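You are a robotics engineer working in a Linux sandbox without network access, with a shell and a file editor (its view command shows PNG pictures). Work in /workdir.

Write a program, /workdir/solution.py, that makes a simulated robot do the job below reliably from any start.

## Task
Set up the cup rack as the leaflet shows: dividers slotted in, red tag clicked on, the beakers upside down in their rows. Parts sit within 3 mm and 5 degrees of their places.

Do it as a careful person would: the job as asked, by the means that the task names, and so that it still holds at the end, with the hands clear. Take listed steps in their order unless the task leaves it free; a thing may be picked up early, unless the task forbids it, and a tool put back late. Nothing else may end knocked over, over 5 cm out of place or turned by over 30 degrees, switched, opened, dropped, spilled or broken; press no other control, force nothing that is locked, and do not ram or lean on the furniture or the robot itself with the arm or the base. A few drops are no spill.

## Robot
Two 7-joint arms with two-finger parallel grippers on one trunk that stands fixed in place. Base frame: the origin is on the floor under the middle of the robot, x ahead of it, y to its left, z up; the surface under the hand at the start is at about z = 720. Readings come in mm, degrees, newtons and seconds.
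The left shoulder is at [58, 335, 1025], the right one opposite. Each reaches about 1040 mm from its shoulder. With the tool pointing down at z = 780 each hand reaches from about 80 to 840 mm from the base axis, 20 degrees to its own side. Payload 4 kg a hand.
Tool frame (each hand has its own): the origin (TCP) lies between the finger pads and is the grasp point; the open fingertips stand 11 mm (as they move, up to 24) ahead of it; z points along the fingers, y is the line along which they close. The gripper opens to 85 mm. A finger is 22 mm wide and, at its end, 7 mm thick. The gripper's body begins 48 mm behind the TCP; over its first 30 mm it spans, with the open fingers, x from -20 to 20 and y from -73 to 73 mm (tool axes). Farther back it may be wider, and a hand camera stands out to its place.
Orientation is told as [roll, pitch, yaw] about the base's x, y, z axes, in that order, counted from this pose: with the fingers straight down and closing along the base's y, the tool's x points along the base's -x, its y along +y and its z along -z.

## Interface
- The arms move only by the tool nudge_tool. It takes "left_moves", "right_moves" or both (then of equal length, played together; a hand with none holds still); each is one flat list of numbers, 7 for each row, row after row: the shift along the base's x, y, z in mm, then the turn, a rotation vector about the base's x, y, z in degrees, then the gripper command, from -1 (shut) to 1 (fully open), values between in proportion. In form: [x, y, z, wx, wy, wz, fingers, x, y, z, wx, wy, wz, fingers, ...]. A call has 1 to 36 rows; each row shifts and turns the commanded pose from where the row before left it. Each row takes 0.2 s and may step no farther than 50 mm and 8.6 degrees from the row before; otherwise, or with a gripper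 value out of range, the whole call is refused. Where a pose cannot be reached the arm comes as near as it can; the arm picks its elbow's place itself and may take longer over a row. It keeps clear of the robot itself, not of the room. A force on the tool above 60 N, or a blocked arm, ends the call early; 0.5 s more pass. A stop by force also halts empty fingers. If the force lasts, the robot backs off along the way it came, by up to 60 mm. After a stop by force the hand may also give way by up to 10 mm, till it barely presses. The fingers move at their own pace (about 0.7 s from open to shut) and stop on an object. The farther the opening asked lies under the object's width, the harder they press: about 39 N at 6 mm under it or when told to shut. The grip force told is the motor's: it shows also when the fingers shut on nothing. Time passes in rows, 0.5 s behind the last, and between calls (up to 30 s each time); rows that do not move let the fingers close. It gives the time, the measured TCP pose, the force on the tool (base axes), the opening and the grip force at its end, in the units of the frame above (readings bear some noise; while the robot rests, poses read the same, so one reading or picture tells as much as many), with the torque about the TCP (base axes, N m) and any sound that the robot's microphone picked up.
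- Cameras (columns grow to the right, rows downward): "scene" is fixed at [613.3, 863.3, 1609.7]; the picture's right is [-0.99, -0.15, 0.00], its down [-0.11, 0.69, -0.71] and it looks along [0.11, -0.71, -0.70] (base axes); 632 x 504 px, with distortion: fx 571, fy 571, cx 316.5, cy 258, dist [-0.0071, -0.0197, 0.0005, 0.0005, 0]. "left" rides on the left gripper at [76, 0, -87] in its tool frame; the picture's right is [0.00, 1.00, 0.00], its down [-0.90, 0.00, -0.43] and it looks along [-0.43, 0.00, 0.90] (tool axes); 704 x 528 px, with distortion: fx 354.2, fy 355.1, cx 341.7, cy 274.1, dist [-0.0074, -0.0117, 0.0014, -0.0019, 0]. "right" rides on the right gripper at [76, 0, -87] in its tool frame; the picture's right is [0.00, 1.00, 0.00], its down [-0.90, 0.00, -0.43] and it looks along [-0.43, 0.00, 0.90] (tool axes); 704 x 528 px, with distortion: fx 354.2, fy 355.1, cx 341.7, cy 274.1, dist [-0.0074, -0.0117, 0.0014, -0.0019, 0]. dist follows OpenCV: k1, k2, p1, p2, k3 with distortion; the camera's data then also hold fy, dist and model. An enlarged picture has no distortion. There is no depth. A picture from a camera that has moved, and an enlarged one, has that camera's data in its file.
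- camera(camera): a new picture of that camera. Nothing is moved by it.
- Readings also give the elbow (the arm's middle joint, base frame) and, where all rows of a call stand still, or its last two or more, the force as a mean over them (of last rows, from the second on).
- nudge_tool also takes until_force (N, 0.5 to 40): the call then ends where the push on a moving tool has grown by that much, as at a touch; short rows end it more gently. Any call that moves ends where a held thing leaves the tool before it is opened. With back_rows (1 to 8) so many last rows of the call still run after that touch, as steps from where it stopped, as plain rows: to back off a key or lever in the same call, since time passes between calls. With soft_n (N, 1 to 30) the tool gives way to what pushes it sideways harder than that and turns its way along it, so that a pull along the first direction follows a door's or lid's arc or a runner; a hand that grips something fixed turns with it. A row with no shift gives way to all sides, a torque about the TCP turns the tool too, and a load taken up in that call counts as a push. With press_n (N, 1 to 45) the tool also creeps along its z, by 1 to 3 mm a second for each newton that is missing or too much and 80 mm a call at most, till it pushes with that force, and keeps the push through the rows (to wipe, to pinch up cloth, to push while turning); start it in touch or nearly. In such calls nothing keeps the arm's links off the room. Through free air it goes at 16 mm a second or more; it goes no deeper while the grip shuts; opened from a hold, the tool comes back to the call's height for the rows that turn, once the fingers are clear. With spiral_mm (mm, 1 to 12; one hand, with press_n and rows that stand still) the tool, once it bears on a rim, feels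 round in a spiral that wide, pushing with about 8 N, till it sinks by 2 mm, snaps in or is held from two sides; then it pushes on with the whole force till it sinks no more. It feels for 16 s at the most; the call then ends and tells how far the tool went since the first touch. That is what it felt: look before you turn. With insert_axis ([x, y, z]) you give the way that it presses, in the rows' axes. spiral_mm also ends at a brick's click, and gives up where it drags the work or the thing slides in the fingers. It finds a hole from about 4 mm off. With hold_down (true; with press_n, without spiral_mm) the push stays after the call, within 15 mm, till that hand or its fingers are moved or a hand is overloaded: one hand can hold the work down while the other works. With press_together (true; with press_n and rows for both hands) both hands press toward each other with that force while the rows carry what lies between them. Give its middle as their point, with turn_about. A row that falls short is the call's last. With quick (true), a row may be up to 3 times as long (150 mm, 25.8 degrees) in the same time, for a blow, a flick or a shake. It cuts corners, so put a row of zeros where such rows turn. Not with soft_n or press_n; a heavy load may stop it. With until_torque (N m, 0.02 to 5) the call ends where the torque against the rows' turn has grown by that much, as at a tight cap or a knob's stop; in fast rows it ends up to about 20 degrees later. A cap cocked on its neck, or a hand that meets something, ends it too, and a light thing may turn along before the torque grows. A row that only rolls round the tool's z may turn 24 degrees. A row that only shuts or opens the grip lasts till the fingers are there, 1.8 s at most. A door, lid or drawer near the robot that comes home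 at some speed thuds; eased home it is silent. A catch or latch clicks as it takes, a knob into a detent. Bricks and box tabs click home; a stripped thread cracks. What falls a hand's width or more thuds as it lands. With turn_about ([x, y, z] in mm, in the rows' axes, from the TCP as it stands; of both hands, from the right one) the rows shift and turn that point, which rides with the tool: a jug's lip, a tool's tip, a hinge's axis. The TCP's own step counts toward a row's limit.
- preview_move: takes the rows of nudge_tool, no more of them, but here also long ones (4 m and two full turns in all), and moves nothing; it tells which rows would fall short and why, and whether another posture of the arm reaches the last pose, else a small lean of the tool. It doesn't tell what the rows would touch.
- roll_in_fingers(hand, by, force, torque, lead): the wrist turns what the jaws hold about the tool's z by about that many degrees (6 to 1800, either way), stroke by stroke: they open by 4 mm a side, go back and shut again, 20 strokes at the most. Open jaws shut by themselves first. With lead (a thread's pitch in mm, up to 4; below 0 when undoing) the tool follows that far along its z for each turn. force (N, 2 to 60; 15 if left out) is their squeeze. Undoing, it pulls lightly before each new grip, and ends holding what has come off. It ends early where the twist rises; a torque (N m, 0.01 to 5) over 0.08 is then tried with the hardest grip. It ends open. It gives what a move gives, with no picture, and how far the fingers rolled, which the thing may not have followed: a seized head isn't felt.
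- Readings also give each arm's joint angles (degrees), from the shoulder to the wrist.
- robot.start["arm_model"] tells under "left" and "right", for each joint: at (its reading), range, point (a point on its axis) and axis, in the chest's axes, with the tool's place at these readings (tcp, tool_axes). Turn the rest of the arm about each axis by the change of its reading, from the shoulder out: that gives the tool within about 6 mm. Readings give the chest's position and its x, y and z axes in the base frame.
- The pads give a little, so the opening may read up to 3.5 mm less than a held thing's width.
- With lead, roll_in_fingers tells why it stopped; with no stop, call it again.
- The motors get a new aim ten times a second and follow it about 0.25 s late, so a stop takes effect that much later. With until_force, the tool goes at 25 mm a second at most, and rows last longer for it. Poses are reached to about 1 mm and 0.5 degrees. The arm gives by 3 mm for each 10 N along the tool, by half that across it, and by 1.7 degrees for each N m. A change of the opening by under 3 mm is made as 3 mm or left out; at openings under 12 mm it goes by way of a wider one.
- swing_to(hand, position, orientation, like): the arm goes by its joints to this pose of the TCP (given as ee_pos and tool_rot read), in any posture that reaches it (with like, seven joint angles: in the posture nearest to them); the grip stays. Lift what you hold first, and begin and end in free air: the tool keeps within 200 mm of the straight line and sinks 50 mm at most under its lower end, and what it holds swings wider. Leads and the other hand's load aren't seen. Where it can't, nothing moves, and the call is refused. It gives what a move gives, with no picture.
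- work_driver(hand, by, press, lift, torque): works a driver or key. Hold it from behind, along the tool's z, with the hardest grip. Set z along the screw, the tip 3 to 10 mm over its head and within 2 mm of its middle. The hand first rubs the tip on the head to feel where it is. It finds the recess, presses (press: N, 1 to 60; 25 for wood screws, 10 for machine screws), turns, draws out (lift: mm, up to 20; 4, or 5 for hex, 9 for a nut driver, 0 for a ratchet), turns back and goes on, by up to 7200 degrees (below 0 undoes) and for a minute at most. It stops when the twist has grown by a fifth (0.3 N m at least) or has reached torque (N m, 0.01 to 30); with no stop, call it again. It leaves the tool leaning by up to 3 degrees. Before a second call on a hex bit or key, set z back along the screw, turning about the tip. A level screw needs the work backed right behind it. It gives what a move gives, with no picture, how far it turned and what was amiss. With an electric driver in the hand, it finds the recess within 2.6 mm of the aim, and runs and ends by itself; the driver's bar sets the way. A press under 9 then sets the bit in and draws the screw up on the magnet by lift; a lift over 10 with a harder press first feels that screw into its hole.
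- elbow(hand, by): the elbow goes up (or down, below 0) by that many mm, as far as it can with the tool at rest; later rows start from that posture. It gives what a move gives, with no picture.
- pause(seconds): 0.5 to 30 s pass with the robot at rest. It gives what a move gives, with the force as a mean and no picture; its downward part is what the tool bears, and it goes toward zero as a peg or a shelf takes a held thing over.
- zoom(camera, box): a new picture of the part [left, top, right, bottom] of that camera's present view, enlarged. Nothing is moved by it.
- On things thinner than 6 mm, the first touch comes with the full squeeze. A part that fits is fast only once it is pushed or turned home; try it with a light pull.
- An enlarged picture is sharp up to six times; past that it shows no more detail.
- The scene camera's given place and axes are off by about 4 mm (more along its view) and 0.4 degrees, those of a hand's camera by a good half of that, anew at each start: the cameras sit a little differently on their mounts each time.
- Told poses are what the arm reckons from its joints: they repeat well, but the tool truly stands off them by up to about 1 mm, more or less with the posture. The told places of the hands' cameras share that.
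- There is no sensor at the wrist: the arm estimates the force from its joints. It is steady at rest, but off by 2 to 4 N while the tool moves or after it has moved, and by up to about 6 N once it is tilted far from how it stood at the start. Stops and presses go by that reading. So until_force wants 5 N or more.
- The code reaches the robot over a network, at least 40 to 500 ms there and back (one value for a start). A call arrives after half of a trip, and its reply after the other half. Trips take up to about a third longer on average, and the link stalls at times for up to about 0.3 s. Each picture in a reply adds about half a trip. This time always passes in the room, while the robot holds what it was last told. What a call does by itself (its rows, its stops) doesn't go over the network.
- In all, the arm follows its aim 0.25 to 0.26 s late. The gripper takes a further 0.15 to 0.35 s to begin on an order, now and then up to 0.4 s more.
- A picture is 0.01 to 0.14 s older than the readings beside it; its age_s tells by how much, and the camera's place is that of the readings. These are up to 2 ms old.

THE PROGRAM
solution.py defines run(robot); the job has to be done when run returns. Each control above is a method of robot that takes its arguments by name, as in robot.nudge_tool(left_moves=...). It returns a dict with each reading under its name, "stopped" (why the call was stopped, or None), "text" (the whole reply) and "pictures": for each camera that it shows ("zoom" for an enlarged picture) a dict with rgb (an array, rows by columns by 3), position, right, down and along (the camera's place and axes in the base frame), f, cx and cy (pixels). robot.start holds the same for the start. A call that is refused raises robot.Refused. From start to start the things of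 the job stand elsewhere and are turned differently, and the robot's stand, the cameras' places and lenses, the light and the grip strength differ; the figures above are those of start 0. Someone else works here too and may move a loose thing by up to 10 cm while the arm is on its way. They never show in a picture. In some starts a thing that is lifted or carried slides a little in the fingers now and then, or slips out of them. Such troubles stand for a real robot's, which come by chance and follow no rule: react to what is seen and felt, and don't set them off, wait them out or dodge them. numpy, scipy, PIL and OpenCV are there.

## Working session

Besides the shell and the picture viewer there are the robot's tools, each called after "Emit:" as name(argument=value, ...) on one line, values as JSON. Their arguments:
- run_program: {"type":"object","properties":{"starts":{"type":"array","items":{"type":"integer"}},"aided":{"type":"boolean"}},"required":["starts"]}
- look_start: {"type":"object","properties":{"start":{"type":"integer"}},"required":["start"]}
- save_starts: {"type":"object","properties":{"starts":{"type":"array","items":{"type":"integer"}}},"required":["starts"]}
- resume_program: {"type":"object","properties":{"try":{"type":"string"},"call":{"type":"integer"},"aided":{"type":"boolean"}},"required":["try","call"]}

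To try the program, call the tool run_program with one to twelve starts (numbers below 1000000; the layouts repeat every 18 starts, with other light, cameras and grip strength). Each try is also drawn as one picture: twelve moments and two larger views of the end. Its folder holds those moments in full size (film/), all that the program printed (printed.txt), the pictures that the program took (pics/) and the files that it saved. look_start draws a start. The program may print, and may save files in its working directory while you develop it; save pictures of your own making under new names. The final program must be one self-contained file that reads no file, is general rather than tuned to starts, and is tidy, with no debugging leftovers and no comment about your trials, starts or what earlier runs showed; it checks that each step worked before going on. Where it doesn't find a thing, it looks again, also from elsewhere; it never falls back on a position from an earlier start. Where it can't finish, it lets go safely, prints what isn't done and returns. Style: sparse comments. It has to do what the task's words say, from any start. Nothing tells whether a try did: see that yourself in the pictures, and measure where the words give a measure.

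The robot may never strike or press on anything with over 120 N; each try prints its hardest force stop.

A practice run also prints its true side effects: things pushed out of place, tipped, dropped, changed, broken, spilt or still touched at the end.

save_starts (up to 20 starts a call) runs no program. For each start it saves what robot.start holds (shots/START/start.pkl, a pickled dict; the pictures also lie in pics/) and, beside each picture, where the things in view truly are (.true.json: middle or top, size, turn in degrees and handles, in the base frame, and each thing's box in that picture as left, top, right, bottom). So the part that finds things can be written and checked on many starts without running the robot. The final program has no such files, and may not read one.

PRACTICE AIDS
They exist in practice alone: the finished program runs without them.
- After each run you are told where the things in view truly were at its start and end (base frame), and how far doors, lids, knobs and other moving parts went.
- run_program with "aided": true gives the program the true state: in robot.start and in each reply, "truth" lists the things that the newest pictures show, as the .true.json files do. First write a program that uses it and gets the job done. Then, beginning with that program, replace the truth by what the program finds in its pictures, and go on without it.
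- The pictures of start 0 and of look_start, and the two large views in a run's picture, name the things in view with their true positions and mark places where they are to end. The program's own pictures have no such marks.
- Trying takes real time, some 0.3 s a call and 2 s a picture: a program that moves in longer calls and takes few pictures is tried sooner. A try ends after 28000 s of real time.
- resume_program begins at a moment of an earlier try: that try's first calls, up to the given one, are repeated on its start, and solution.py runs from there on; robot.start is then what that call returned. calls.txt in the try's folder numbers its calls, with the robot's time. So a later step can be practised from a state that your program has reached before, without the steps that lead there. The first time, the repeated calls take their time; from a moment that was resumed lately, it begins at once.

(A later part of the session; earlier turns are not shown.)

```bash
cd /workdir && wc -l dev/src/*.py dev/*.py && cat dev/src/a_geom.py dev/src/b_model.py
```

```text
   123 dev/src/a_geom.py
   251 dev/src/b_model.py
   183 dev/src/c_view.py
   295 dev/src/d_find.py
   210 dev/src/e_plan.py
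   151 dev/src/f_body.py
   174 dev/src/g_survey.py
   227 dev/src/h_grasp.py
   400 dev/src/i_job.py
    17 dev/acc.py
    52 dev/base.py
    11 dev/build.py
    24 dev/e1.py
    38 dev/e2.py
    17 dev/e3.py
    27 dev/e4.py
     3 dev/ed.py
    51 dev/lib.py
    13 dev/mont.py
    24 dev/mv.py
    16 dev/rect.py
    21 dev/rep.py
    41 dev/sim.py
     4 dev/t1.py
    28 dev/t_ik.py
    19 dev/t_pad.py
    29 dev/t_tag.py
    39 dev/x_all.py
    46 dev/x_dbg.py
    11 dev/x_div.py
    13 dev/x_survey.py
    27 dev/x_tag.py
    26 dev/x_tag2.py
  2611 total
"""Sets up the cup rack as its leaflet shows: dividers, red tag, then the beakers row by row.

Poses are 4x4 matrices in the base frame; lengths are in mm and angles in degrees.
"""
import functools
import itertools
from dataclasses import dataclass, replace

import cv2
import numpy as np
from scipy import ndimage
from scipy.spatial import ConvexHull
from scipy.spatial.transform import Rotation

TABLE = 720.0
SIDES = ("left", "right")
X, Y, Z = np.eye(3)
np.set_printoptions(suppress=True, precision=1, linewidth=250)  #DBG
def log(*a): print(*a, flush=True, file=open('log.txt', 'a'))  #DBG
def keep(body, view): view.n = body.calls; return view  #DBG
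def sounds(reply): return " ".join(l for l in reply["text"].splitlines() if "sound" in l.lower() or "heard" in l.lower())  #DBG
def show(p): return f"{p[:3, 3].round(2).tolist()} ypr {Rotation.from_matrix(p[:3, :3]).as_euler('ZYX', degrees=True).round(2).tolist()}"  #DBG


# ---------------------------------------------------------------- geometry

def frame(place=(0, 0, 0), turn=(0, 0, 0)):
    pose = np.eye(4)
    pose[:3, :3] = cv2.Rodrigues(np.radians(np.asarray(turn, float)))[0]
    pose[:3, 3] = place
    return pose


def apply(pose, points):
    return np.asarray(points, float) @ pose[:3, :3].T + pose[:3, 3]


def local(pose, points):
    return (np.asarray(points, float) - pose[:3, 3]) @ pose[:3, :3]


def inverse(pose):
    return np.linalg.inv(pose)


def raised(pose, height):
    return frame(height * Z) @ pose


def placed_at(pose, place):
    return frame(np.asarray(place) - pose[:3, 3]) @ pose


def unit(v):
    return v / np.maximum(np.linalg.norm(v, axis=-1, keepdims=True), 1e-9)


def heading(v):
    return np.degrees(np.arctan2(v[1], v[0]))


def step_between(a, b):
    """Shift and rotation vector, in the base axes, that lead from pose a to pose b."""
    turn = Rotation.from_matrix(b[..., :3, :3] @ np.swapaxes(a[..., :3, :3], -1, -2))
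    return b[..., :3, 3] - a[..., :3, 3], turn.as_rotvec(degrees=True)


def apart(a, b):
    return tuple(np.linalg.norm(v) for v in step_between(a, b))


def grid(*ranges):
    return np.stack(np.meshgrid(*ranges, indexing="ij"), -1).reshape(-1, len(ranges))


@dataclass(eq=False)
class Solid:
    """A box, or with a taper the cone inside it."""
    pose: np.ndarray
    half: np.ndarray
    taper: float = 0.0

    def distance(self, points):
        p = local(self.pose, points)
        if self.taper:
            radius = self.half[0] - self.taper * np.clip(p[..., 2] + self.half[2], 0, 2 * self.half[2])
            d = np.stack([np.hypot(p[..., 0], p[..., 1]) - radius, abs(p[..., 2]) - self.half[2]], -1)
        else:
            d = abs(p) - self.half
        return np.linalg.norm(np.maximum(d, 0), axis=-1) + np.minimum(d.max(-1), 0)

    def entry(self, eye, rays, margin=0.0):
        """How far along each ray the box begins; infinite where it is missed."""
        start, half, way = local(self.pose, eye), self.half + margin, rays @ self.pose[:3, :3] + 1e-9
        a, b = (-half - start) / way, (half - start) / way
        enter, leave = np.minimum(a, b).max(-1), np.maximum(a, b).min(-1)
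        return np.where((enter < leave) & (leave > 0), enter, np.inf)

    def skin(self, spacing):
        p = grid(*[np.linspace(-h, h, int(np.ceil(2 * h / spacing)) + 1) for h in self.half])
        p = p[(abs(p) > self.half - 1e-6).any(1)]
        if self.taper:
            radius = self.half[0] - self.taper * (p[:, 2:] + self.half[2])
            p[:, :2] *= np.minimum(1, radius / np.maximum(np.hypot(p[:, :1], p[:, 1:2]), 1e-6))
        return apply(self.pose, p)


def block(pose, xs, ys, zs):
    ends = np.array([xs, ys, zs], float)
    return Solid(pose @ frame(ends.mean(1)), abs(ends[:, 1] - ends[:, 0]) / 2)


def clearance(points, solids):
    return np.min([s.distance(points) for s in solids], axis=0)


def depths(eye, rays, solids, margin=0.0):
    return functools.reduce(np.minimum, (s.entry(eye, rays, margin) for s in solids), np.full(len(rays), np.inf))


def hidden(eye, points, solids, margin=0.0):
    return depths(eye, points - eye, solids, margin) < 0.995


# ---------------------------------------------------------------- the things

# The rack's frame lies under its middle: x along the rows, y from the tag's side to the back.
RACK_HALF, RACK_WALL, RACK_FLOOR, RACK_RIM = np.array([142.5, 108.0]), 6.0, 8.0, 54.0
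MESH = (RACK_HALF - RACK_WALL) / [12, 9]
PITCH = 69.0
TONGUE = np.array([100.0, -117.0])
LEDGE, LEDGE_TOP, TONGUE_TOP = np.array([100.0, -116.5]), 34.0, 49.0
TRAY_HALF, TRAY_FLOOR, TRAY_RIM = np.array([147.5, 112.5]), 6.0, 17.0
RING = (15.5, 18.7)
ROWS = ("brown", "green", "white")
DIVIDERS = ("long", "short")
# A part's frame lies in its middle, with z up as it sits in the rack.
HALF = {"long": (135.5, 1.5, 21), "short": (101, 1.5, 21), "tag": (15, 6, 15), **dict.fromkeys(ROWS, (28, 28, 37))}
TAPER = 0.085
NOTCHES = {"long": grid((-PITCH, 0, PITCH), [0], [12]), "short": grid((-PITCH / 2, PITCH / 2), [0], [-12])}


def ring(count):
    angle = np.linspace(0, 2 * np.pi, count, endpoint=False)
    return np.c_[np.cos(angle), np.sin(angle), 0 * angle]


@functools.cache
def corners(kind):
    half = np.array(HALF[kind], float)
    if kind in ROWS:
        return np.vstack([ring(24) * (half[0] - TAPER * (z + half[2])) + z * Z for z in (-half[2], half[2] - 1)])
    signs = grid((-1, 1), (-1, 1), (-1, 1))
    if kind in DIVIDERS:
        return np.vstack([signs * (half - 3 * axis) for axis in (X, Z)])
    rounding = np.where(signs[:, 2:] > 0, 0.9, 0.4)
    return np.vstack([signs * (half - rounding * (1 - axis)) for axis in (X, Y, Z)])


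@dataclass(eq=False)
class Part:
    """A stray is a part that doesn't stand or lie as it did at first."""
    kind: str
    pose: np.ndarray
    stray: bool = False

    @property
    def half(self):
        return np.array(HALF[self.kind], float)

    @property
    def place(self):
        return self.pose[:3, 3]

    def solid(self, pose=None):
        return Solid(self.pose if pose is None else pose, self.half, TAPER if self.kind in ROWS else 0.0)

    def freedom(self, play):
        """Shifts along and turns about its axes that move its ends by about `play`."""
        return np.r_[np.full(3, play), np.degrees(play / np.sqrt((self.half ** 2).sum() - self.half ** 2))]

    def outskirts(self, pose=None):
        return apply(self.pose if pose is None else pose, corners(self.kind))


@dataclass(eq=False)
class Seat:
    """Where a part belongs, in the rack's frame."""
    name: str
    kind: str
    pose: np.ndarray
    filled: bool = False


def seats():
    level = RACK_FLOOR + 21
    for name, row in (("back", 0.5), ("front", -0.5)):
        yield Seat(f"{name} long divider", "long", frame((0, row * PITCH, level)))
    for name, column in (("right", 1), ("middle", 0), ("left", -1)):
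        yield Seat(f"{name} short divider", "short", frame((column * PITCH, 0, level), 90 * Z))
    yield Seat("red tag", "tag", frame((*TONGUE, LEDGE_TOP + 15)))
    for row, colour in enumerate(ROWS):
        for column in range(4):
            place = ((column - 1.5) * PITCH, (1 - row) * PITCH, RACK_FLOOR + 37)
            yield Seat(f"{colour} beaker {column + 1}", colour, frame(place))


def rim_solids(pose, half, wall, height):
    (a, b), (c, d) = half, half - wall
    spans = [((-a, a), (k * d, k * b)) for k in (-1, 1)] + [((k * c, k * a), (-b, b)) for k in (-1, 1)]
    return [block(pose, xs, ys, (0, height)) for xs, ys in spans]


def rack_solids(pose):
    return rim_solids(pose, RACK_HALF, RACK_WALL, RACK_RIM) + [
        block(pose, *(LEDGE[:, None] + [[-18, 18], [-8.5, 8.5]]), (LEDGE_TOP - 4, LEDGE_TOP)),
        block(pose, *(TONGUE[:, None] + [[-11, 11], [-2, 2]]), (LEDGE_TOP, TONGUE_TOP)),
        block(pose, (-RACK_HALF[0], RACK_HALF[0]), (-RACK_HALF[1], RACK_HALF[1]), (0, RACK_FLOOR))]


def tray_solids(pose):
    return rim_solids(pose, TRAY_HALF, 4.0, TRAY_RIM) + [Solid(raised(pose, 3), np.r_[TRAY_HALF, 3])]


def clip_solids(divider):
    return [block(divider, (x - 8, x + 8), (-5.5, 5.5), (-21, -7)) for x in (-65, 65)]


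# ---------------------------------------------------------------- the robot's shape and kinematics

CAMERA = np.array([76.0, 0.0, -87.0])
CAMERA_LEAN = 25.5
WRIST = 309.5
FULL_OPENING = 85.0
TOOL_DOWN = np.diag([-1.0, 1.0, -1.0])


def tool_pose(place, towards, tilt):
    """The tool with its camera on the side `towards` and its fingers leaning that way by `tilt`."""
    return frame(place, towards * Z) @ frame(turn=-tilt * Y) @ frame(turn=180 * X)


def fingertip(opening):
    return float(np.interp(opening, [25, 40, 55, 70, 85], [24.5, 23, 20.5, 16.5, 11]))


def jaw_solids(pose, opening):
    w, tip = opening / 2, fingertip(opening)
    solids = [block(pose, (-20, 20), (-40, 40), (-92, -48))]
    for k in (-1, 1):
        solids += [block(pose, (-11, 11), (k * w, k * (w + 7)), (tip - 38, tip)),
                   block(pose, (-11, 11), (k * (w + 7), k * (w + 13)), (tip - 40, tip - 6)),
                   block(pose, (-15, 15), (k * w, k * (w + 32)), (tip - 60, tip - 42)),
                   block(pose, (-19, 19), (k * w / 2, k * (64 + w / 4)), (-92, tip - 60))]
    return solids


def hand_solids(pose, opening):
    return jaw_solids(pose, opening) + [
        block(pose, (-38, 38), (-38, 38), (-200, -92)), block(pose, (-55, -28), (-18, 18), (-123, -82)),
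        block(pose, (64, 102), (-20, 20), (-118, -82)), block(pose, (38, 83), (-50, 50), (-178, -130))]


HAND_BEADS = np.array([[0, 0, 0, 26], [0, 40, -55, 36], [0, -40, -55, 36], [0, 0, -120, 52], [82, 0, -100, 27],
                       [58, 25, -155, 33], [58, -25, -155, 33], [0, 0, -185, 42], [0, 0, -245, 44]], float)
UPPER_ARM, FOREARM = np.array([0.35, 0.6, 0.8, 1.0]), np.array([0.25, 0.5, 0.75, 1.0])
BEAD_RADII = np.r_[np.full(4, 50.0), np.full(4, 47.0), HAND_BEADS[:, 3]]
TRUNK = [block(np.eye(4), (-80, 30), (-50, 50), (0, 1700)), block(np.eye(4), (-80, 80), (-90, 90), (1400, 1600)),
         block(np.eye(4), (-100, 180), (-470, 470), (0, 745))]


class Arm:
    """One arm's kinematics, for many postures at once, and its latest readings."""

    def __init__(self, side, start):
        model, chest = start["arm_model"][side], np.array(start["chest position"], float)
        self.side = side
        self.zero, self.limits = np.array(model["at"], float), np.array(model["range"], float)
        self.pivots, self.axes = np.array(model["point"]) + chest, unit(np.array(model["axis"], float))
        self.tool = frame(np.array(model["tcp"]) + chest)
        self.tool[:3, :3] = Rotation.from_matrix(np.array(model["tool_axes"]).T).as_matrix()
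        self.shoulder = self.pivots[1]
        self.lens, self.camera_error, self.camera_errors = None, np.zeros(3), []
        self.hanging = 0.0
        self.read(start)
        self.aim, self.opening = self.pose, self.width

    def read(self, reply):
        if f"{self.side}_ee_pos" in reply:
            self.pose = frame(reply[f"{self.side}_ee_pos"])
            self.pose[:3, :3] = Rotation.from_euler("xyz", reply[f"{self.side}_tool_rot"], degrees=True).as_matrix() @ TOOL_DOWN
            self.joints = np.array(reply[f"{self.side}_joint angles"], float)
            self.width = reply[f"{self.side}_gripper_width"]
            self.force = np.array(reply[f"{self.side}_ft_force"], float)

    def chain(self, joints):
        """Tool poses, joint points and joint axes for rows of joint angles."""
        angle = np.radians(joints - self.zero)[..., None, None]
        turn, shift = np.tile(np.eye(3), (len(joints), 1, 1)), np.zeros((len(joints), 3))
        points, axes = [], []
        for i, (pivot, axis) in enumerate(zip(self.pivots, self.axes)):
            points.append(turn @ pivot + shift)
            axes.append(turn @ axis)
            cross = np.cross(np.eye(3), axis)
            turn = turn @ (np.eye(3) + np.sin(angle[:, i]) * cross + (1 - np.cos(angle[:, i])) * cross @ cross)
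            shift = points[-1] - turn @ pivot
        pose = np.tile(np.eye(4), (len(joints), 1, 1))
        pose[:, :3, :3], pose[:, :3, 3] = turn @ self.tool[:3, :3], turn @ self.tool[:3, 3] + shift
        return pose, np.stack(points, 1), np.stack(axes, 1)

    def solve(self, joints, goals, rounds):
        """Least joint motion towards the goals, as the arm itself moves; gives the joints and what is left."""
        for _ in range(rounds):
            pose, points, axes = self.chain(joints)
            shift, turn = step_between(pose, goals)
            miss = np.c_[shift, 300 * np.radians(turn)]
            jacobian = np.concatenate([np.cross(axes, pose[:, None, :3, 3] - points), 300 * axes], 2)
            normal = jacobian.transpose(0, 2, 1) @ jacobian + 100 * np.eye(6)
            move = np.degrees(jacobian @ np.linalg.solve(normal, miss[..., None]))[..., 0]
            joints = joints + move / np.maximum(1, abs(move).max(1, keepdims=True) / 20)
        return joints, np.linalg.norm(miss, axis=1)

    def trace(self, joints, paths):
        """Joint angles along straight runs between the poses of each path, and whether it stays in reach."""
        track, reached = [joints], np.ones(len(joints), bool)
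        for k in range(paths.shape[1] - 1):
            shift, turn = step_between(paths[:, k], paths[:, k + 1])
            count = int(max(np.linalg.norm(shift, axis=1).max() / 35, np.linalg.norm(turn, axis=1).max() / 10)) + 1
            for t in np.arange(1, count + 1) / count:
                goals = paths[:, k].copy()
                goals[:, :3, 3] += t * shift
                goals[:, :3, :3] = Rotation.from_rotvec(t * turn, degrees=True).as_matrix() @ goals[:, :3, :3]
                joints, miss = self.solve(joints, goals, 3)
                reached &= miss < 3
                track.append(joints)
        return np.stack(track, 1), reached

    def postures(self, goals):
        """Several postures for each goal: (goals, postures, joints) and which of them reach it."""
        seeds = np.array([[0, 40, swivel, 70, roll, bend, 0] for swivel in (-60, -25, 0, 25, 60)
                          for roll, bend in ((0, 45), (90, 45), (-90, 45), (0, -30))], float)
        joints, goals = np.tile(seeds, (len(goals), 1)), np.repeat(goals, len(seeds), 0)
        _, points, _ = self.chain(joints)
        wanted = goals[:, :3, 3] - WRIST * goals[:, :3, 2] - self.shoulder
        joints[:, 0] = (heading(wanted.T) - heading((points[:, 5] - self.shoulder).T)) * self.axes[0, 2]
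        joints, miss = self.solve(joints, goals, 25)
        return ((joints + 180) % 360 - 180).reshape(-1, len(seeds), 7), miss.reshape(-1, len(seeds)) < 1

    def slack(self, joints):
        """Degrees to the nearest end of a joint's range."""
        return np.minimum(joints - self.limits[:, 0], self.limits[:, 1] - joints).min(-1)

    def beads(self, joints):
        """Middles of the balls that stand for the arm, for rows of joint angles."""
        pose, points, _ = self.chain(np.atleast_2d(joints))
        shoulder, elbow, wrist = (points[:, None, i] for i in (1, 3, 5))
        hand = HAND_BEADS[:, :3] @ pose[:, :3, :3].transpose(0, 2, 1) + pose[:, None, :3, 3]
        return np.concatenate([shoulder + (elbow - shoulder) * UPPER_ARM[:, None],
                               elbow + (wrist - elbow) * FOREARM[:, None], hand], 1)

    @property
    def now(self):
        return self.beads(self.joints)

    def solids(self):
        links = [Solid(frame(p), np.full(3, 0.9 * r)) for p, r in zip(self.now[0], BEAD_RADII)]
        return hand_solids(self.pose, self.width) + links[:8] + links[-2:]


def bead_gaps(a, b):
    """Gaps between each ball of one track and the nearest ball of another."""
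    d = np.linalg.norm(a[:, :, None] - b.reshape(-1, 3), axis=-1) - np.tile(BEAD_RADII, len(b))
    return d.min(-1) - BEAD_RADII
```

```bash
cd /workdir && cat dev/src/c_view.py
```

```text
# ---------------------------------------------------------------- pictures

class View:
    """A picture with its camera."""

    def __init__(self, picture, shift=0.0, screens=()):
        self.rgb = np.asarray(picture["rgb"], np.float32)[..., :3]
        self.eye = np.asarray(picture["position"], float) + shift
        u, _, v = np.linalg.svd(np.array([picture[k] for k in ("right", "down", "along")], float).T)
        self.axes = u @ v
        self.focal = np.array([picture["f"], picture.get("fy", picture["f"])], float)
        self.middle = np.array([picture["cx"], picture["cy"]], float)
        self.dist = np.array(picture.get("dist", np.zeros(5)), float)
        self.size = np.array(self.rgb.shape[1::-1])
        self.screens = list(screens)
        self.layers = {}

    def shift(self, by):
        self.eye, self.axes = apply(by, self.eye), by[:3, :3] @ self.axes

    def project(self, points):
        c = (np.asarray(points, float) - self.eye) @ self.axes
        x, y = np.moveaxis(np.clip(c[..., :2] / np.maximum(c[..., 2:], 1.0), -1.6, 1.6), -1, 0)
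        k1, k2, p1, p2 = self.dist[:4]
        r = x * x + y * y
        g = 1 + k1 * r + k2 * r * r
        bent = [x * g + 2 * p1 * x * y + p2 * (r + 2 * x * x), y * g + p1 * (r + 2 * y * y) + 2 * p2 * x * y]
        return np.stack(bent, -1) * self.focal + self.middle

    def rays(self, pixels):
        xy = ((np.asarray(pixels, float) - self.middle) / self.focal).reshape(-1, 1, 2)
        xy = cv2.undistortPoints(xy, np.eye(3), self.dist).reshape(-1, 2)
        return np.c_[xy, np.ones(len(xy))] @ self.axes.T

    def on_level(self, pixels, z):
        rays = self.rays(pixels)
        return self.eye + rays * (z - self.eye[2]) / np.minimum(rays[:, 2:], -0.05)

    def scale(self, points):
        """Pixels per mm at these points."""
        return self.focal[0] / np.maximum((np.asarray(points) - self.eye) @ self.axes[:, 2], 1.0)

    def shows(self, points, screens=(), margin=1.0):
        uv = self.project(points)
        inside = ((uv > 3) & (uv < self.size - 4)).all(-1)
        return inside & ~hidden(self.eye, points, self.screens + list(screens), margin)

    def layer(self, name):
        if name not in self.layers:
            r, g, b = np.moveaxis(cv2.GaussianBlur(self.rgb, (0, 0), 0.7), -1, 0)
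            self.layers[name] = LAYERS[name](r, g, b).astype(np.float32)
        return self.layers[name]

    def read(self, name, pixels):
        uv = np.moveaxis(np.asarray(pixels), -1, 0)
        return ndimage.map_coordinates(self.layer(name), uv[::-1], order=1, mode="nearest")

    def flat(self, name, pose, half, step):
        """The layer as it lies in the pose's xy plane: index 0 runs along its x, index 1 along its y."""
        xs, ys = (np.arange(-h, h + step / 2, step) for h in half)
        points = apply(pose, grid(xs, ys, [0.0])).reshape(len(xs), len(ys), 3)
        uv = self.project(points).astype(np.float32)
        return cv2.remap(self.layer(name), uv[..., 0], uv[..., 1], cv2.INTER_LINEAR), points


def whiteness(r, g, b):
    """1 where it is lighter than the table, 0 where dark or coloured, and a half where it may be either."""
    least, most = np.minimum(np.minimum(r, g), b), np.maximum(np.maximum(r, g), b)
    plain = least > 0.68 * most
    table = np.median(g[plain & (g > 85)])
    return plain * (0.5 * (g > 0.6 * table) + 0.5 * (g > 1.2 * table))


LAYERS = {
    "light": lambda r, g, b: (r + g + b) / 3,
    "r": lambda r, g, b: r,
    "b": lambda r, g, b: b,
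    "log": lambda r, g, b: 60 * np.log((r + g + b) / 3 + 12),
    "blue": lambda r, g, b: b - r,
    "red": lambda r, g, b: 200 * (r - g) / (r + g + 30),
    "green": lambda r, g, b: 200 * (g - r) / (r + g + 30),
    "brown ring": lambda r, g, b: g,
    "green ring": lambda r, g, b: r,
    "white ring": lambda r, g, b: 255 * (r - b) / (r + 10),
    "is blue": lambda r, g, b: (b - r > 0.22 * (b + r) + 8) & (b > 1.15 * g),
    "is red": lambda r, g, b: (r - g > 0.13 * (r + g) + 12) & (g - b < 0.21 * (r - b)),
    "is green": lambda r, g, b: (g > 1.2 * r + 5) & (g > 1.15 * b + 5),
    "is brown": lambda r, g, b: (r > 1.3 * g + 3) & (g - b > 0.15 * (r - b)),
    "is white": whiteness,
}
# For each kind of part, the layer that tells its colour and the one that falls off at its outline.
COLOUR = {**dict.fromkeys(DIVIDERS, "is blue"), "tag": "is red", **{colour: f"is {colour}" for colour in ROWS}}
OUTLINE = {**dict.fromkeys(DIVIDERS, "blue"), "tag": "red", "brown": "red", "green": "green", "white": "log"}


@dataclass
class Edges:
    """Points of a model with the direction of the edge there and the side where the layer falls off."""
    points: np.ndarray
    along: np.ndarray
    out: np.ndarray
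    layer: str
    contrast: float
    weight: float = 1.0

    def only(self, mask):
        return Edges(self.points[mask], self.along[mask], self.out[mask], self.layer, self.contrast, self.weight)


def edge_lines(lines, spacing, layer, contrast, weight=1.0):
    rows = []
    for a, b, out in lines:
        a, b = np.array(a, float), np.array(b, float)
        n = int(np.clip(round(np.linalg.norm(b - a) / spacing), 1, 72))
        rows += [(a + (b - a) * (i + 0.5) / n, unit(b - a), out) for i in range(n)]
    return Edges(*np.array(rows, float).reshape(-1, 3, 3).transpose(1, 0, 2), layer, contrast, weight)


def snap(view, edges, pose, reach):
    """Image normals of the edges, how far along them the picture's edges lie, and which were found."""
    points = apply(pose, edges.points)
    uv = view.project(points)
    tangent = unit(view.project(points + 0.1 * edges.along @ pose[:3, :3].T) - uv)
    normal = tangent[:, ::-1] * [1, -1]
    normal *= np.sign(((view.project(points + 0.1 * edges.out @ pose[:3, :3].T) - uv) * normal).sum(1))[:, None]
    limit = np.maximum(reach * view.scale(points), 2.0)
    ticks = np.arange(-np.ceil(limit.max()) - 1, np.ceil(limit.max()) + 1.1, 0.5)
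    line = uv[:, None] + ticks[:, None] * normal[:, None]
    profile = np.mean([view.read(edges.layer, line + k * tangent[:, None]) for k in (-1.5, 0, 1.5)], axis=0)
    fall = -ndimage.gaussian_filter1d(profile, 1.6, axis=1, order=1, mode="nearest") * 2
    near = np.abs(ticks) / limit[:, None]
    best = np.argmax(np.where(near <= 1, fall * (1 - 0.4 * near ** 2), -np.inf), axis=1)
    best = np.clip(best, 1, len(ticks) - 2)
    before, peak, after = (fall[np.arange(len(best)), best + k] for k in (-1, 0, 1))
    offset = ticks[best] + 0.5 * np.clip((after - before) / (2 * (2 * peak - before - after) + 1e-6), -1, 1)
    return normal, offset, (peak > edges.contrast) & (peak >= np.maximum(before, after) * 0.97)


def fit(sight, pose, freedom, reaches, level=False):
    """Moves a model onto the edges in one or more views.

    sight(pose) lists (view, edges); freedom is the expected error along and about the pose's own axes,
    or with `level` the base's. Gives the new pose and the share of the edge points that bear it out.
    """
    axes = inverse(placed_at(pose, (0, 0, 0))) if level else np.eye(4)
    start, prior, share = pose, 1 / np.maximum(np.array(freedom, float), 1e-3), 0.0
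    for reach in reaches:
        rows, misses, spreads, weights, total = [], [], [], [], 0
        for view, edges in sight(pose):
            if not len(edges.points):
                continue
            normal, offset, found = snap(view, edges, pose, reach)
            points = apply(pose, edges.points)
            uv = view.project(points)
            moved = [view.project(apply(pose @ axes @ frame(*np.split(0.01 * e, 2)) @ axes.T, edges.points)) for e in np.eye(6)]
            rows.append(np.stack([((m - uv) * normal).sum(1) * 100 for m in moved], 1)[found])
            misses.append(offset[found])
            spreads.append(np.maximum(0.3 * reach * view.scale(points), 0.7)[found])
            weights.append(np.full(found.sum(), edges.weight))
            total += len(points)
        if not sum(map(len, misses)):
            return pose, 0.0
        rows, misses, spreads, weights = map(np.concatenate, (rows, misses, spreads, weights))
        drift = np.concatenate(step_between(np.eye(4), axes.T @ inverse(start) @ pose @ axes))
        move = np.zeros(6)
        for widen in (3, 2, 1, 1, 1):
            w = weights / spreads ** 2 / (1 + ((misses - rows @ move) / (widen * spreads)) ** 2) ** 2
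            move = np.linalg.solve(rows.T * w @ rows + np.diag(prior ** 2), rows.T * w @ misses - prior ** 2 * drift)
        pose = pose @ axes @ frame(move[:3], move[3:]) @ axes.T
        share = (abs(misses - rows @ move) < 2 * spreads).sum() / total
    return pose, share


def fit_from_afar(fit_from, pose, spread, enough):
    """The fit from a pose or, if too few edges bear that out, the best one from many starts around it."""
    best = fit_from(pose)
    if best[1] < enough:
        offsets = np.random.default_rng(0).uniform(-1, 1, (40, 6)) * spread
        other = max((fit_from(pose @ frame(e[:3], e[3:])) for e in offsets), key=lambda f: f[1])
        best = other if other[1] > best[1] + 0.08 else best
    return best
```

```bash
cd /workdir && cat dev/src/d_find.py
```

```text
# ---------------------------------------------------------------- finding things

def rectangle(middle, half, z, sign=1):
    (x, y), (a, b) = middle, half
    return ([((x - a, y + k * b, z), (x + a, y + k * b, z), sign * k * Y) for k in (-1, 1)] +
            [((x + k * a, y - b, z), (x + k * a, y + b, z), sign * k * X) for k in (-1, 1)])


def mesh_lines():
    for i, j, k in itertools.product(range(-11, 12), range(-8, 9), (-1, 1)):
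        x, y = MESH * [i, j]
        if (i + j) % 2:
            yield (x + 1.5 * k, y, RACK_FLOOR), (x + 1.5 * k, y + MESH[1], RACK_FLOOR), k * X
        else:
            yield (x, y + 1.5 * k, RACK_FLOOR), (x + MESH[0], y + 1.5 * k, RACK_FLOOR), k * Y


RIM_EDGES = edge_lines(rectangle((0, 0), RACK_HALF, RACK_RIM) +
                       rectangle((0, 0), RACK_HALF - RACK_WALL, RACK_RIM, -1), 4, "log", 1.0)
MESH_EDGES = edge_lines(mesh_lines(), 12, "log", 2.0, 0.3)
TRAY_EDGES = edge_lines(rectangle((0, 0), TRAY_HALF, TRAY_RIM - 1, -1), 6, "log", 3.0)
LEDGE_EDGES = edge_lines(rectangle(LEDGE, (18, 8.5), LEDGE_TOP) + rectangle(TONGUE, (9.5, 2), TONGUE_TOP), 2, "log", 1.0)
# Expected errors along and about the base's axes of a thing that stands on a known level.
STANDING = (4, 4, 0.3, 0, 0, 2)


def camera_error(view, tool, width):
    """How far the hand's camera sits from its told place, in the tool's axes, by the grey sides of the pads."""
    lines = []
    for k in (-1, 1):
        inner, outer = k * (width / 2 + 1.4), k * (width / 2 + 6.7)
        lines += [((11, inner, -22), (11, inner, 4), -k * Y), ((11, outer, -22), (11, outer, -2), k * Y),
                  ((11, inner + k, -26.3), (11, outer - k, -26.3), -Z)]
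    edges = edge_lines(lines, 1, "log", 1.5)
    seen, share = fit(lambda _: [(view, edges)], tool, (4, 4, 4, 0, 0, 0), (6, 4, 2, 1, 0.6))
    return -local(tool, seen[:3, 3]) if share > 0.5 else None


def contrast(view, edges, poses):
    """How well the edges stand out at each of the poses."""
    width = max(1.0, 1.5 / view.scale(poses[0][:3, 3]))
    inner, outer = (np.array([view.project(apply(p, edges.points + k * width * edges.out)) for p in poses]) for k in (-1, 1))
    fall = view.read(edges.layer, inner) - view.read(edges.layer, outer)
    return np.tanh(fall / (8 * edges.contrast)).mean(1)


def fit_rack(view, pose, screens=(), freedom=(5, 5, 3, 0.3, 0.3, 2), reaches=(4, 2.5, 1.5, 1)):
    def sight(at):
        solids = rack_solids(at)[:-1] + list(screens)
        return [(view, e.only(view.shows(apply(at, e.points + 0.6 * Z), solids, 0))) for e in (RIM_EDGES, MESH_EDGES, LEDGE_EDGES)]
    return fit(sight, pose, freedom, reaches)


def find_rack(view):
    """The rack by the mesh of its floor, then by its rim; None where it is not in the view."""
    below = view.on_level([view.middle], TABLE + RACK_FLOOR)[0]
    image, _ = view.flat("log", frame(below), (300, 300), 1.5)
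    spectrum = abs(np.fft.fft2((image - image.mean()) * np.outer(*map(np.hanning, image.shape)), (1024, 1024)))
    yaws = np.arange(0, 90, 0.25)

    def strength(angles):
        ring = np.array([np.cos(np.radians(angles)), np.sin(np.radians(angles))]) * 1024 * 1.5 / MESH.mean()
        return np.max([ndimage.map_coordinates(spectrum, ring * k % 1024, order=1) for k in np.arange(0.97, 1.03, 0.004)], 0)

    yaw = yaws[np.argmax(strength(yaws) * strength(yaws + 90))]
    image, points = view.flat("log", frame(below, yaw * Z), (360, 360), 1.5)
    wave = np.exp(2j * np.pi * np.arange(len(image)) * 1.5 / MESH.mean())
    image = image - ndimage.gaussian_filter(image, 4)
    mesh = np.minimum(*[abs(ndimage.gaussian_filter(image * w, 5)) for w in (wave[:, None], wave[None])])
    tries = []
    for quarter, size in enumerate((RACK_HALF, RACK_HALF[::-1])):
        cover = ndimage.uniform_filter(np.sqrt(mesh), ((size - RACK_WALL) * 2 / 1.5).astype(int), mode="constant")
        middle = points[np.unravel_index(cover.argmax(), cover.shape)] - RACK_FLOOR * Z
        guess = frame(middle, (yaw + 90 * quarter) * Z)
        if guess[:2, 1] @ middle[:2] < 0:
            guess = guess @ frame(turn=180 * Z)
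        poses = [guess @ frame(d) for d in grid(np.arange(-30, 31, 2), np.arange(-30, 31, 2), [0])]
        rim = RIM_EDGES.only(view.shows(apply(guess, RIM_EDGES.points)))
        if len(rim.points) > 200:
            tries.append(fit_rack(view, poses[np.argmax(contrast(view, rim, poses))]))
    pose, share = max(tries, key=lambda t: t[1], default=(None, 0))
    return pose if share > 0.6 else None


def fit_tray(view, pose, screens):
    def sight(at):
        return [(view, TRAY_EDGES.only(view.shows(apply(at, TRAY_EDGES.points), screens)))]
    return fit(sight, pose, STANDING, (8, 5, 3, 2))


def outline(view, kind, pose):
    """The edges that bound a part in this view."""
    points = corners(kind)
    hull = points[ConvexHull(view.project(apply(pose, points))).vertices]
    eye, lines = local(pose, view.eye), []
    for a, b in zip(hull, np.roll(hull, -1, 0)):
        out = unit(np.cross(b - a, a - eye))
        if np.linalg.norm(b - a) > 2.5:
            lines.append((a + 0.6 * unit(b - a), b - 0.6 * unit(b - a), out * np.sign(out @ a)))
    if kind in DIVIDERS:
        return edge_lines(lines, 0.7, OUTLINE[kind], 3.0)
    return edge_lines(lines, 1.0 if kind == "tag" else 2.5, OUTLINE[kind], 1.2 if kind == "white" else 2.5)


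def ring_edges(colour):
    out = ring(48)
    return Edges(np.r_[out * RING[0], out * RING[1]] + 37 * Z, np.tile(np.cross(Z, out), (2, 1)), np.r_[-out, out], f"{colour} ring", 1.2)


def fit_part(views, part, freedom, reaches, screens=(), level=False):
    def sight(pose):
        seen = [(v, ring_edges(part.kind) if part.kind in ROWS and not part.stray else outline(v, part.kind, pose)) for v in views]
        return [(v, e.only(v.shows(apply(pose, e.points), screens))) for v, e in seen]
    return fit(sight, part.pose, freedom, reaches, level)


def find_dividers(view, z):
    """Dividers that stand on edge, by their bright top at the level z."""
    below = frame(view.on_level([view.middle], z)[0])
    light, points = view.flat("b", below, (330, 330), 1.0)
    blue = cv2.morphologyEx(view.flat("blue", below, (330, 330), 1.0)[0], cv2.MORPH_TOPHAT, np.ones((41, 41))) > 22
    ridge = cv2.morphologyEx(light, cv2.MORPH_TOPHAT, cv2.getStructuringElement(cv2.MORPH_ELLIPSE, (9, 9)))
    spots = points[blue & (ridge > 0.12 * light) & (ridge > 10)][:, :2]
    angle = np.radians(np.arange(0, 180, 0.5))
    normals, found = np.c_[np.cos(angle), np.sin(angle)], []
    for _ in range(10):
        if len(spots) < 150:
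            break
        across = (spots - below[:2, 3]) @ normals.T
        votes = np.array([np.convolve(np.bincount((a + 500).astype(int), minlength=1000), [1, 1, 1], "same") for a in across.T])
        k, offset = np.unravel_index(votes.argmax(), votes.shape)
        near = abs(across[:, k] + 499.5 - offset)
        line, spots = spots[near < 2.5], spots[near > 5]
        way = np.linalg.svd(line - line.mean(0), full_matrices=False)[2][0]
        along = np.sort((line - line.mean(0)) @ way)
        run = max(np.split(along, np.flatnonzero(np.diff(along) > 15) + 1), key=len)
        for kind in DIVIDERS:
            part = Part(kind, frame((*line.mean(0) + way * (run[0] + run[-1]) / 2, z - 21), heading(way) * Z))
            beyond = apply(part.pose, grid((-part.half[0] - 12, part.half[0] + 12), [0], [21]))
            if abs(np.ptp(run) - 2 * part.half[0] + 3) < 12 and view.shows(beyond).all():
                found.append(part)
    fits = [fit_part([view], p, STANDING, (4, 3), [q.solid() for q in found if q is not p], level=True) for p in found]
    log("  divider shares", [round(f[1], 2) for f in fits])  #DBG
    return [Part(p.kind, pose) for p, (pose, share) in zip(found, fits) if share > 0.6]


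def beaker_colour(view, top):
    u, v = np.clip(view.project(top + 12 * ring(24)), 0, view.size - 1).astype(int).T
    r, g, b = np.median(view.rgb[v, u], axis=0)
    if g > 1.12 * r and g > 1.1 * b:
        return "green"
    if r > 1.25 * g and g > b:
        return "brown"
    return "white" if min(r, g, b) > max(70, 0.68 * max(r, g, b)) else None


def find_beakers(view, z):
    """Beakers that stand upside down, by the bare ring of their foot at the level z."""
    below, found = frame(view.on_level([view.middle], z)[0]), []
    for colour in ROWS:
        image, points = view.flat(f"{colour} ring", below, (260, 260), 1.0)

        def around(radius, angle):
            shift = np.float32([[1, 0, radius * np.cos(angle)], [0, 1, radius * np.sin(angle)]])
            return cv2.warpAffine(image, shift, image.shape[::-1])

        steps = [around(17.1, a) - np.maximum(around(13.5, a), around(20.6, a)) for a in np.radians(np.arange(0, 360, 22.5))]
        score = np.sort(steps, axis=0)[4]
        for top in points[(score == ndimage.maximum_filter(score, 25)) & (score > 2.5)]:
            if beaker_colour(view, top) == colour:
                part = Part(colour, frame(top - 37 * Z))
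                part.pose, share = fit_part([view], part, (3, 3, 3, 0, 0, 0), (2, 1.5, 1))
                if share > 0.6:
                    found.append(part)
    return found


class Evidence:
    """What a view says for (1) and against (-1) a part that isn't known yet, on a coarse grid of pixels."""
    STEP = 3

    def __init__(self, view, kind, world):
        axes = [np.arange(0, n, self.STEP) for n in view.size]
        self.view, self.kind, self.pixels = view, kind, grid(*axes).reshape(*map(len, axes), 2)
        rays = view.rays(self.pixels.reshape(-1, 2))
        known = [p.solid() for p in world.loose + world.seated() if COLOUR[p.kind] == COLOUR[kind]]
        if kind == "white" and world.rack is not None:
            known += rack_solids(world.rack)[:4]
        self.depth = depths(view.eye, rays, world.solids() + view.screens).reshape(self.pixels.shape[:2])
        self.say = 2 * view.read(COLOUR[kind], self.pixels) - 1
        explained = np.isfinite(depths(view.eye, rays, known, 2.5)).reshape(self.say.shape)
        self.say[explained] = np.minimum(self.say[explained], 0)

    def votes(self, points):
        cells = (self.view.project(points) / self.STEP).T
        depth = ndimage.map_coordinates(self.depth, cells, order=0)
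        return ndimage.map_coordinates(self.say, cells, order=1) * ((points - self.view.eye) @ self.view.axes[:, 2] < depth + 4)

    def places(self):
        """Patches of the part's colour, those first that are most like it in size."""
        labels, _ = ndimage.label(self.say > 0.5, np.ones((3, 3)))
        size, found = 4 * HALF[self.kind][0] * HALF[self.kind][2], []
        for label in np.flatnonzero(np.bincount(labels.ravel()) > 3)[1:]:
            points = self.view.on_level(self.pixels[labels == label], TABLE + 15)
            share = np.sum((self.STEP / self.view.scale(points)) ** 2) / size
            if 0.1 < share < 3:
                found.append((abs(np.log(share)), points.mean(0)))
        return [place for _, place in sorted(found, key=lambda f: f[0])]


class Hull:
    """The votes of several views for the points around a place, and the pose of a part that they favour."""

    def __init__(self, world, kind, place):
        span = 1.3 * np.linalg.norm(HALF[kind]) + 40
        self.world, self.kind, self.step, self.views = world, kind, 1 + span / 90, []
        self.low = np.array([*place[:2] - span, TABLE - 6])
        axes = [np.arange(a, b, self.step) for a, b in zip(self.low, [*place[:2] + span, TABLE + 75 + span / 3])]
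        self.points, self.shape = grid(*axes), tuple(map(len, axes))
        near = [s for s in world.solids() if s.distance(place) < 1.5 * span]
        self.votes = -3.0 * (clearance(self.points, near) < -2)

    def add(self, view):
        self.views.append(view)
        self.votes += Evidence(view, self.kind, self.world).votes(self.points)

    def best(self):
        """The best pose by a random search, and the mean vote of a view for it."""
        rng, part = np.random.default_rng(0), Part(self.kind, np.eye(4))
        skin = rng.permutation(part.solid().skin(3))[:220]
        likely = self.points[np.argsort(-self.votes - 0.3 * rng.random(len(self.votes)))[:max(50, (self.votes > self.votes.max() - 0.6).sum())]]
        a, b = rng.choice(likely, (2, 3000))
        length = unit(a - b + rng.normal(size=a.shape))
        across = unit(np.cross(length, rng.normal(size=a.shape)))
        turns, places = np.stack([length, across, np.cross(length, across)], -1), (a + b) / 2
        strides = part.freedom(1) * np.r_[(part.half / part.half.min()) ** 0.3, 1, 1, 1]
        for spread, count in ((10, 150), (6, 80), (4, 40), (2.5, 20), (1.5, 10), (0.8, 5)):
            field = ndimage.gaussian_filter(self.votes.reshape(self.shape), 0.3 * spread / self.step)

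            def score(turns, places):
                points = skin @ np.swapaxes(turns, -1, -2) + places[..., None, :]
                return ndimage.map_coordinates(field, np.moveaxis((points - self.low) / self.step, -1, 0), order=1, cval=-1).mean(-1)

            kept = np.argsort(-score(turns, places))[:count]
            turns, places = turns[kept], places[kept]
            for _ in range(10):
                noise = rng.normal(0, spread * strides, (count, 12, 6)) * (rng.random((count, 12, 6)) < 0.5)
                noise[:, 0] = 0
                tried = turns[:, None] @ Rotation.from_rotvec(noise[..., 3:].reshape(-1, 3), degrees=True).as_matrix().reshape(count, 12, 3, 3)
                moved = places[:, None] + noise[..., :3] @ np.swapaxes(turns, -1, -2)
                scores = score(tried, moved)
                turns, places = (x[np.arange(count), scores.argmax(1)] for x in (tried, moved))
        k = scores.max(1).argmax()
        pose = frame(places[k])
        pose[:3, :3] = turns[k]
        return pose, scores.max() / len(self.views)


def notch_sign(view, kind, pose, screens):
    """How clearly the notches show where this pose of a divider has them."""
    marks = [0.0]
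    for notch in NOTCHES[kind]:
        points = apply(pose, notch + grid(np.arange(-12, 12.1, 0.5), [0], (-4, -2, 0, 2, 4)))
        if view.shows(points, screens).mean() > 0.9:
            profile = view.read("blue", view.project(points)).reshape(-1, 5).mean(1)
            beside = np.median(np.r_[profile[:10], profile[-10:]])
            marks.append(np.clip(1 - profile[12:-12].min() / max(beside, 10), 0, 1))
    return 4 * sum(marks) * abs(unit(local(pose, view.eye))[1])


def mouth_sign(view, pose, screens):
    """How clearly the seam on the tag's face and the dark of its mouth show where this pose has them."""
    eye = local(pose, view.eye)
    face = apply(pose, grid(np.arange(-11, 11.1, 0.25), [6 * np.sign(eye[1])], np.arange(-1, 7.05, 0.1)))
    profile = view.read("light", view.project(face)).reshape(-1, 81).mean(0)
    seam = abs(ndimage.gaussian_filter1d(profile, 1.5) - ndimage.gaussian_filter1d(profile, 6))[28:53].max()
    slot, lips = (apply(pose, grid(np.arange(-8, 9), np.sign(eye[1]) * np.array(ys), [-15.1])) for ys in ([0.5, 1.5], [3.6, 4.2]))
    visible = unit(eye + 15 * Z)[2] < -0.2 and view.shows(slot, screens, 0).mean() > 0.7
    slot, lips = (np.median(view.read("r", view.project(p))) for p in (slot, lips))
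    return np.log(seam + 0.1) * (abs(unit(eye)[1]) > 0.35) + 6 * max(0.0, 0.8 - slot / lips) * visible


def judge(views, part, screens):
    """The part fitted to the views, how well they bear its outline out, and how much speaks for its way round."""
    part = replace(part, pose=fit_part(views, part, part.freedom(3), (6, 4, 3), screens)[0])
    shares, sign = [], 0.0
    for view in views:
        pose, share = fit_part([view], part, (2, 2, 2, *part.freedom(0.5)[3:]), (3, 2), screens)
        shares.append(share)
        if part.kind in ROWS:
            sign += 6 * share
        else:
            sign += mouth_sign(view, pose, screens) if part.kind == "tag" else notch_sign(view, part.kind, pose, screens)
    return part, np.mean(np.sort(shares)[-2:]), sign
```

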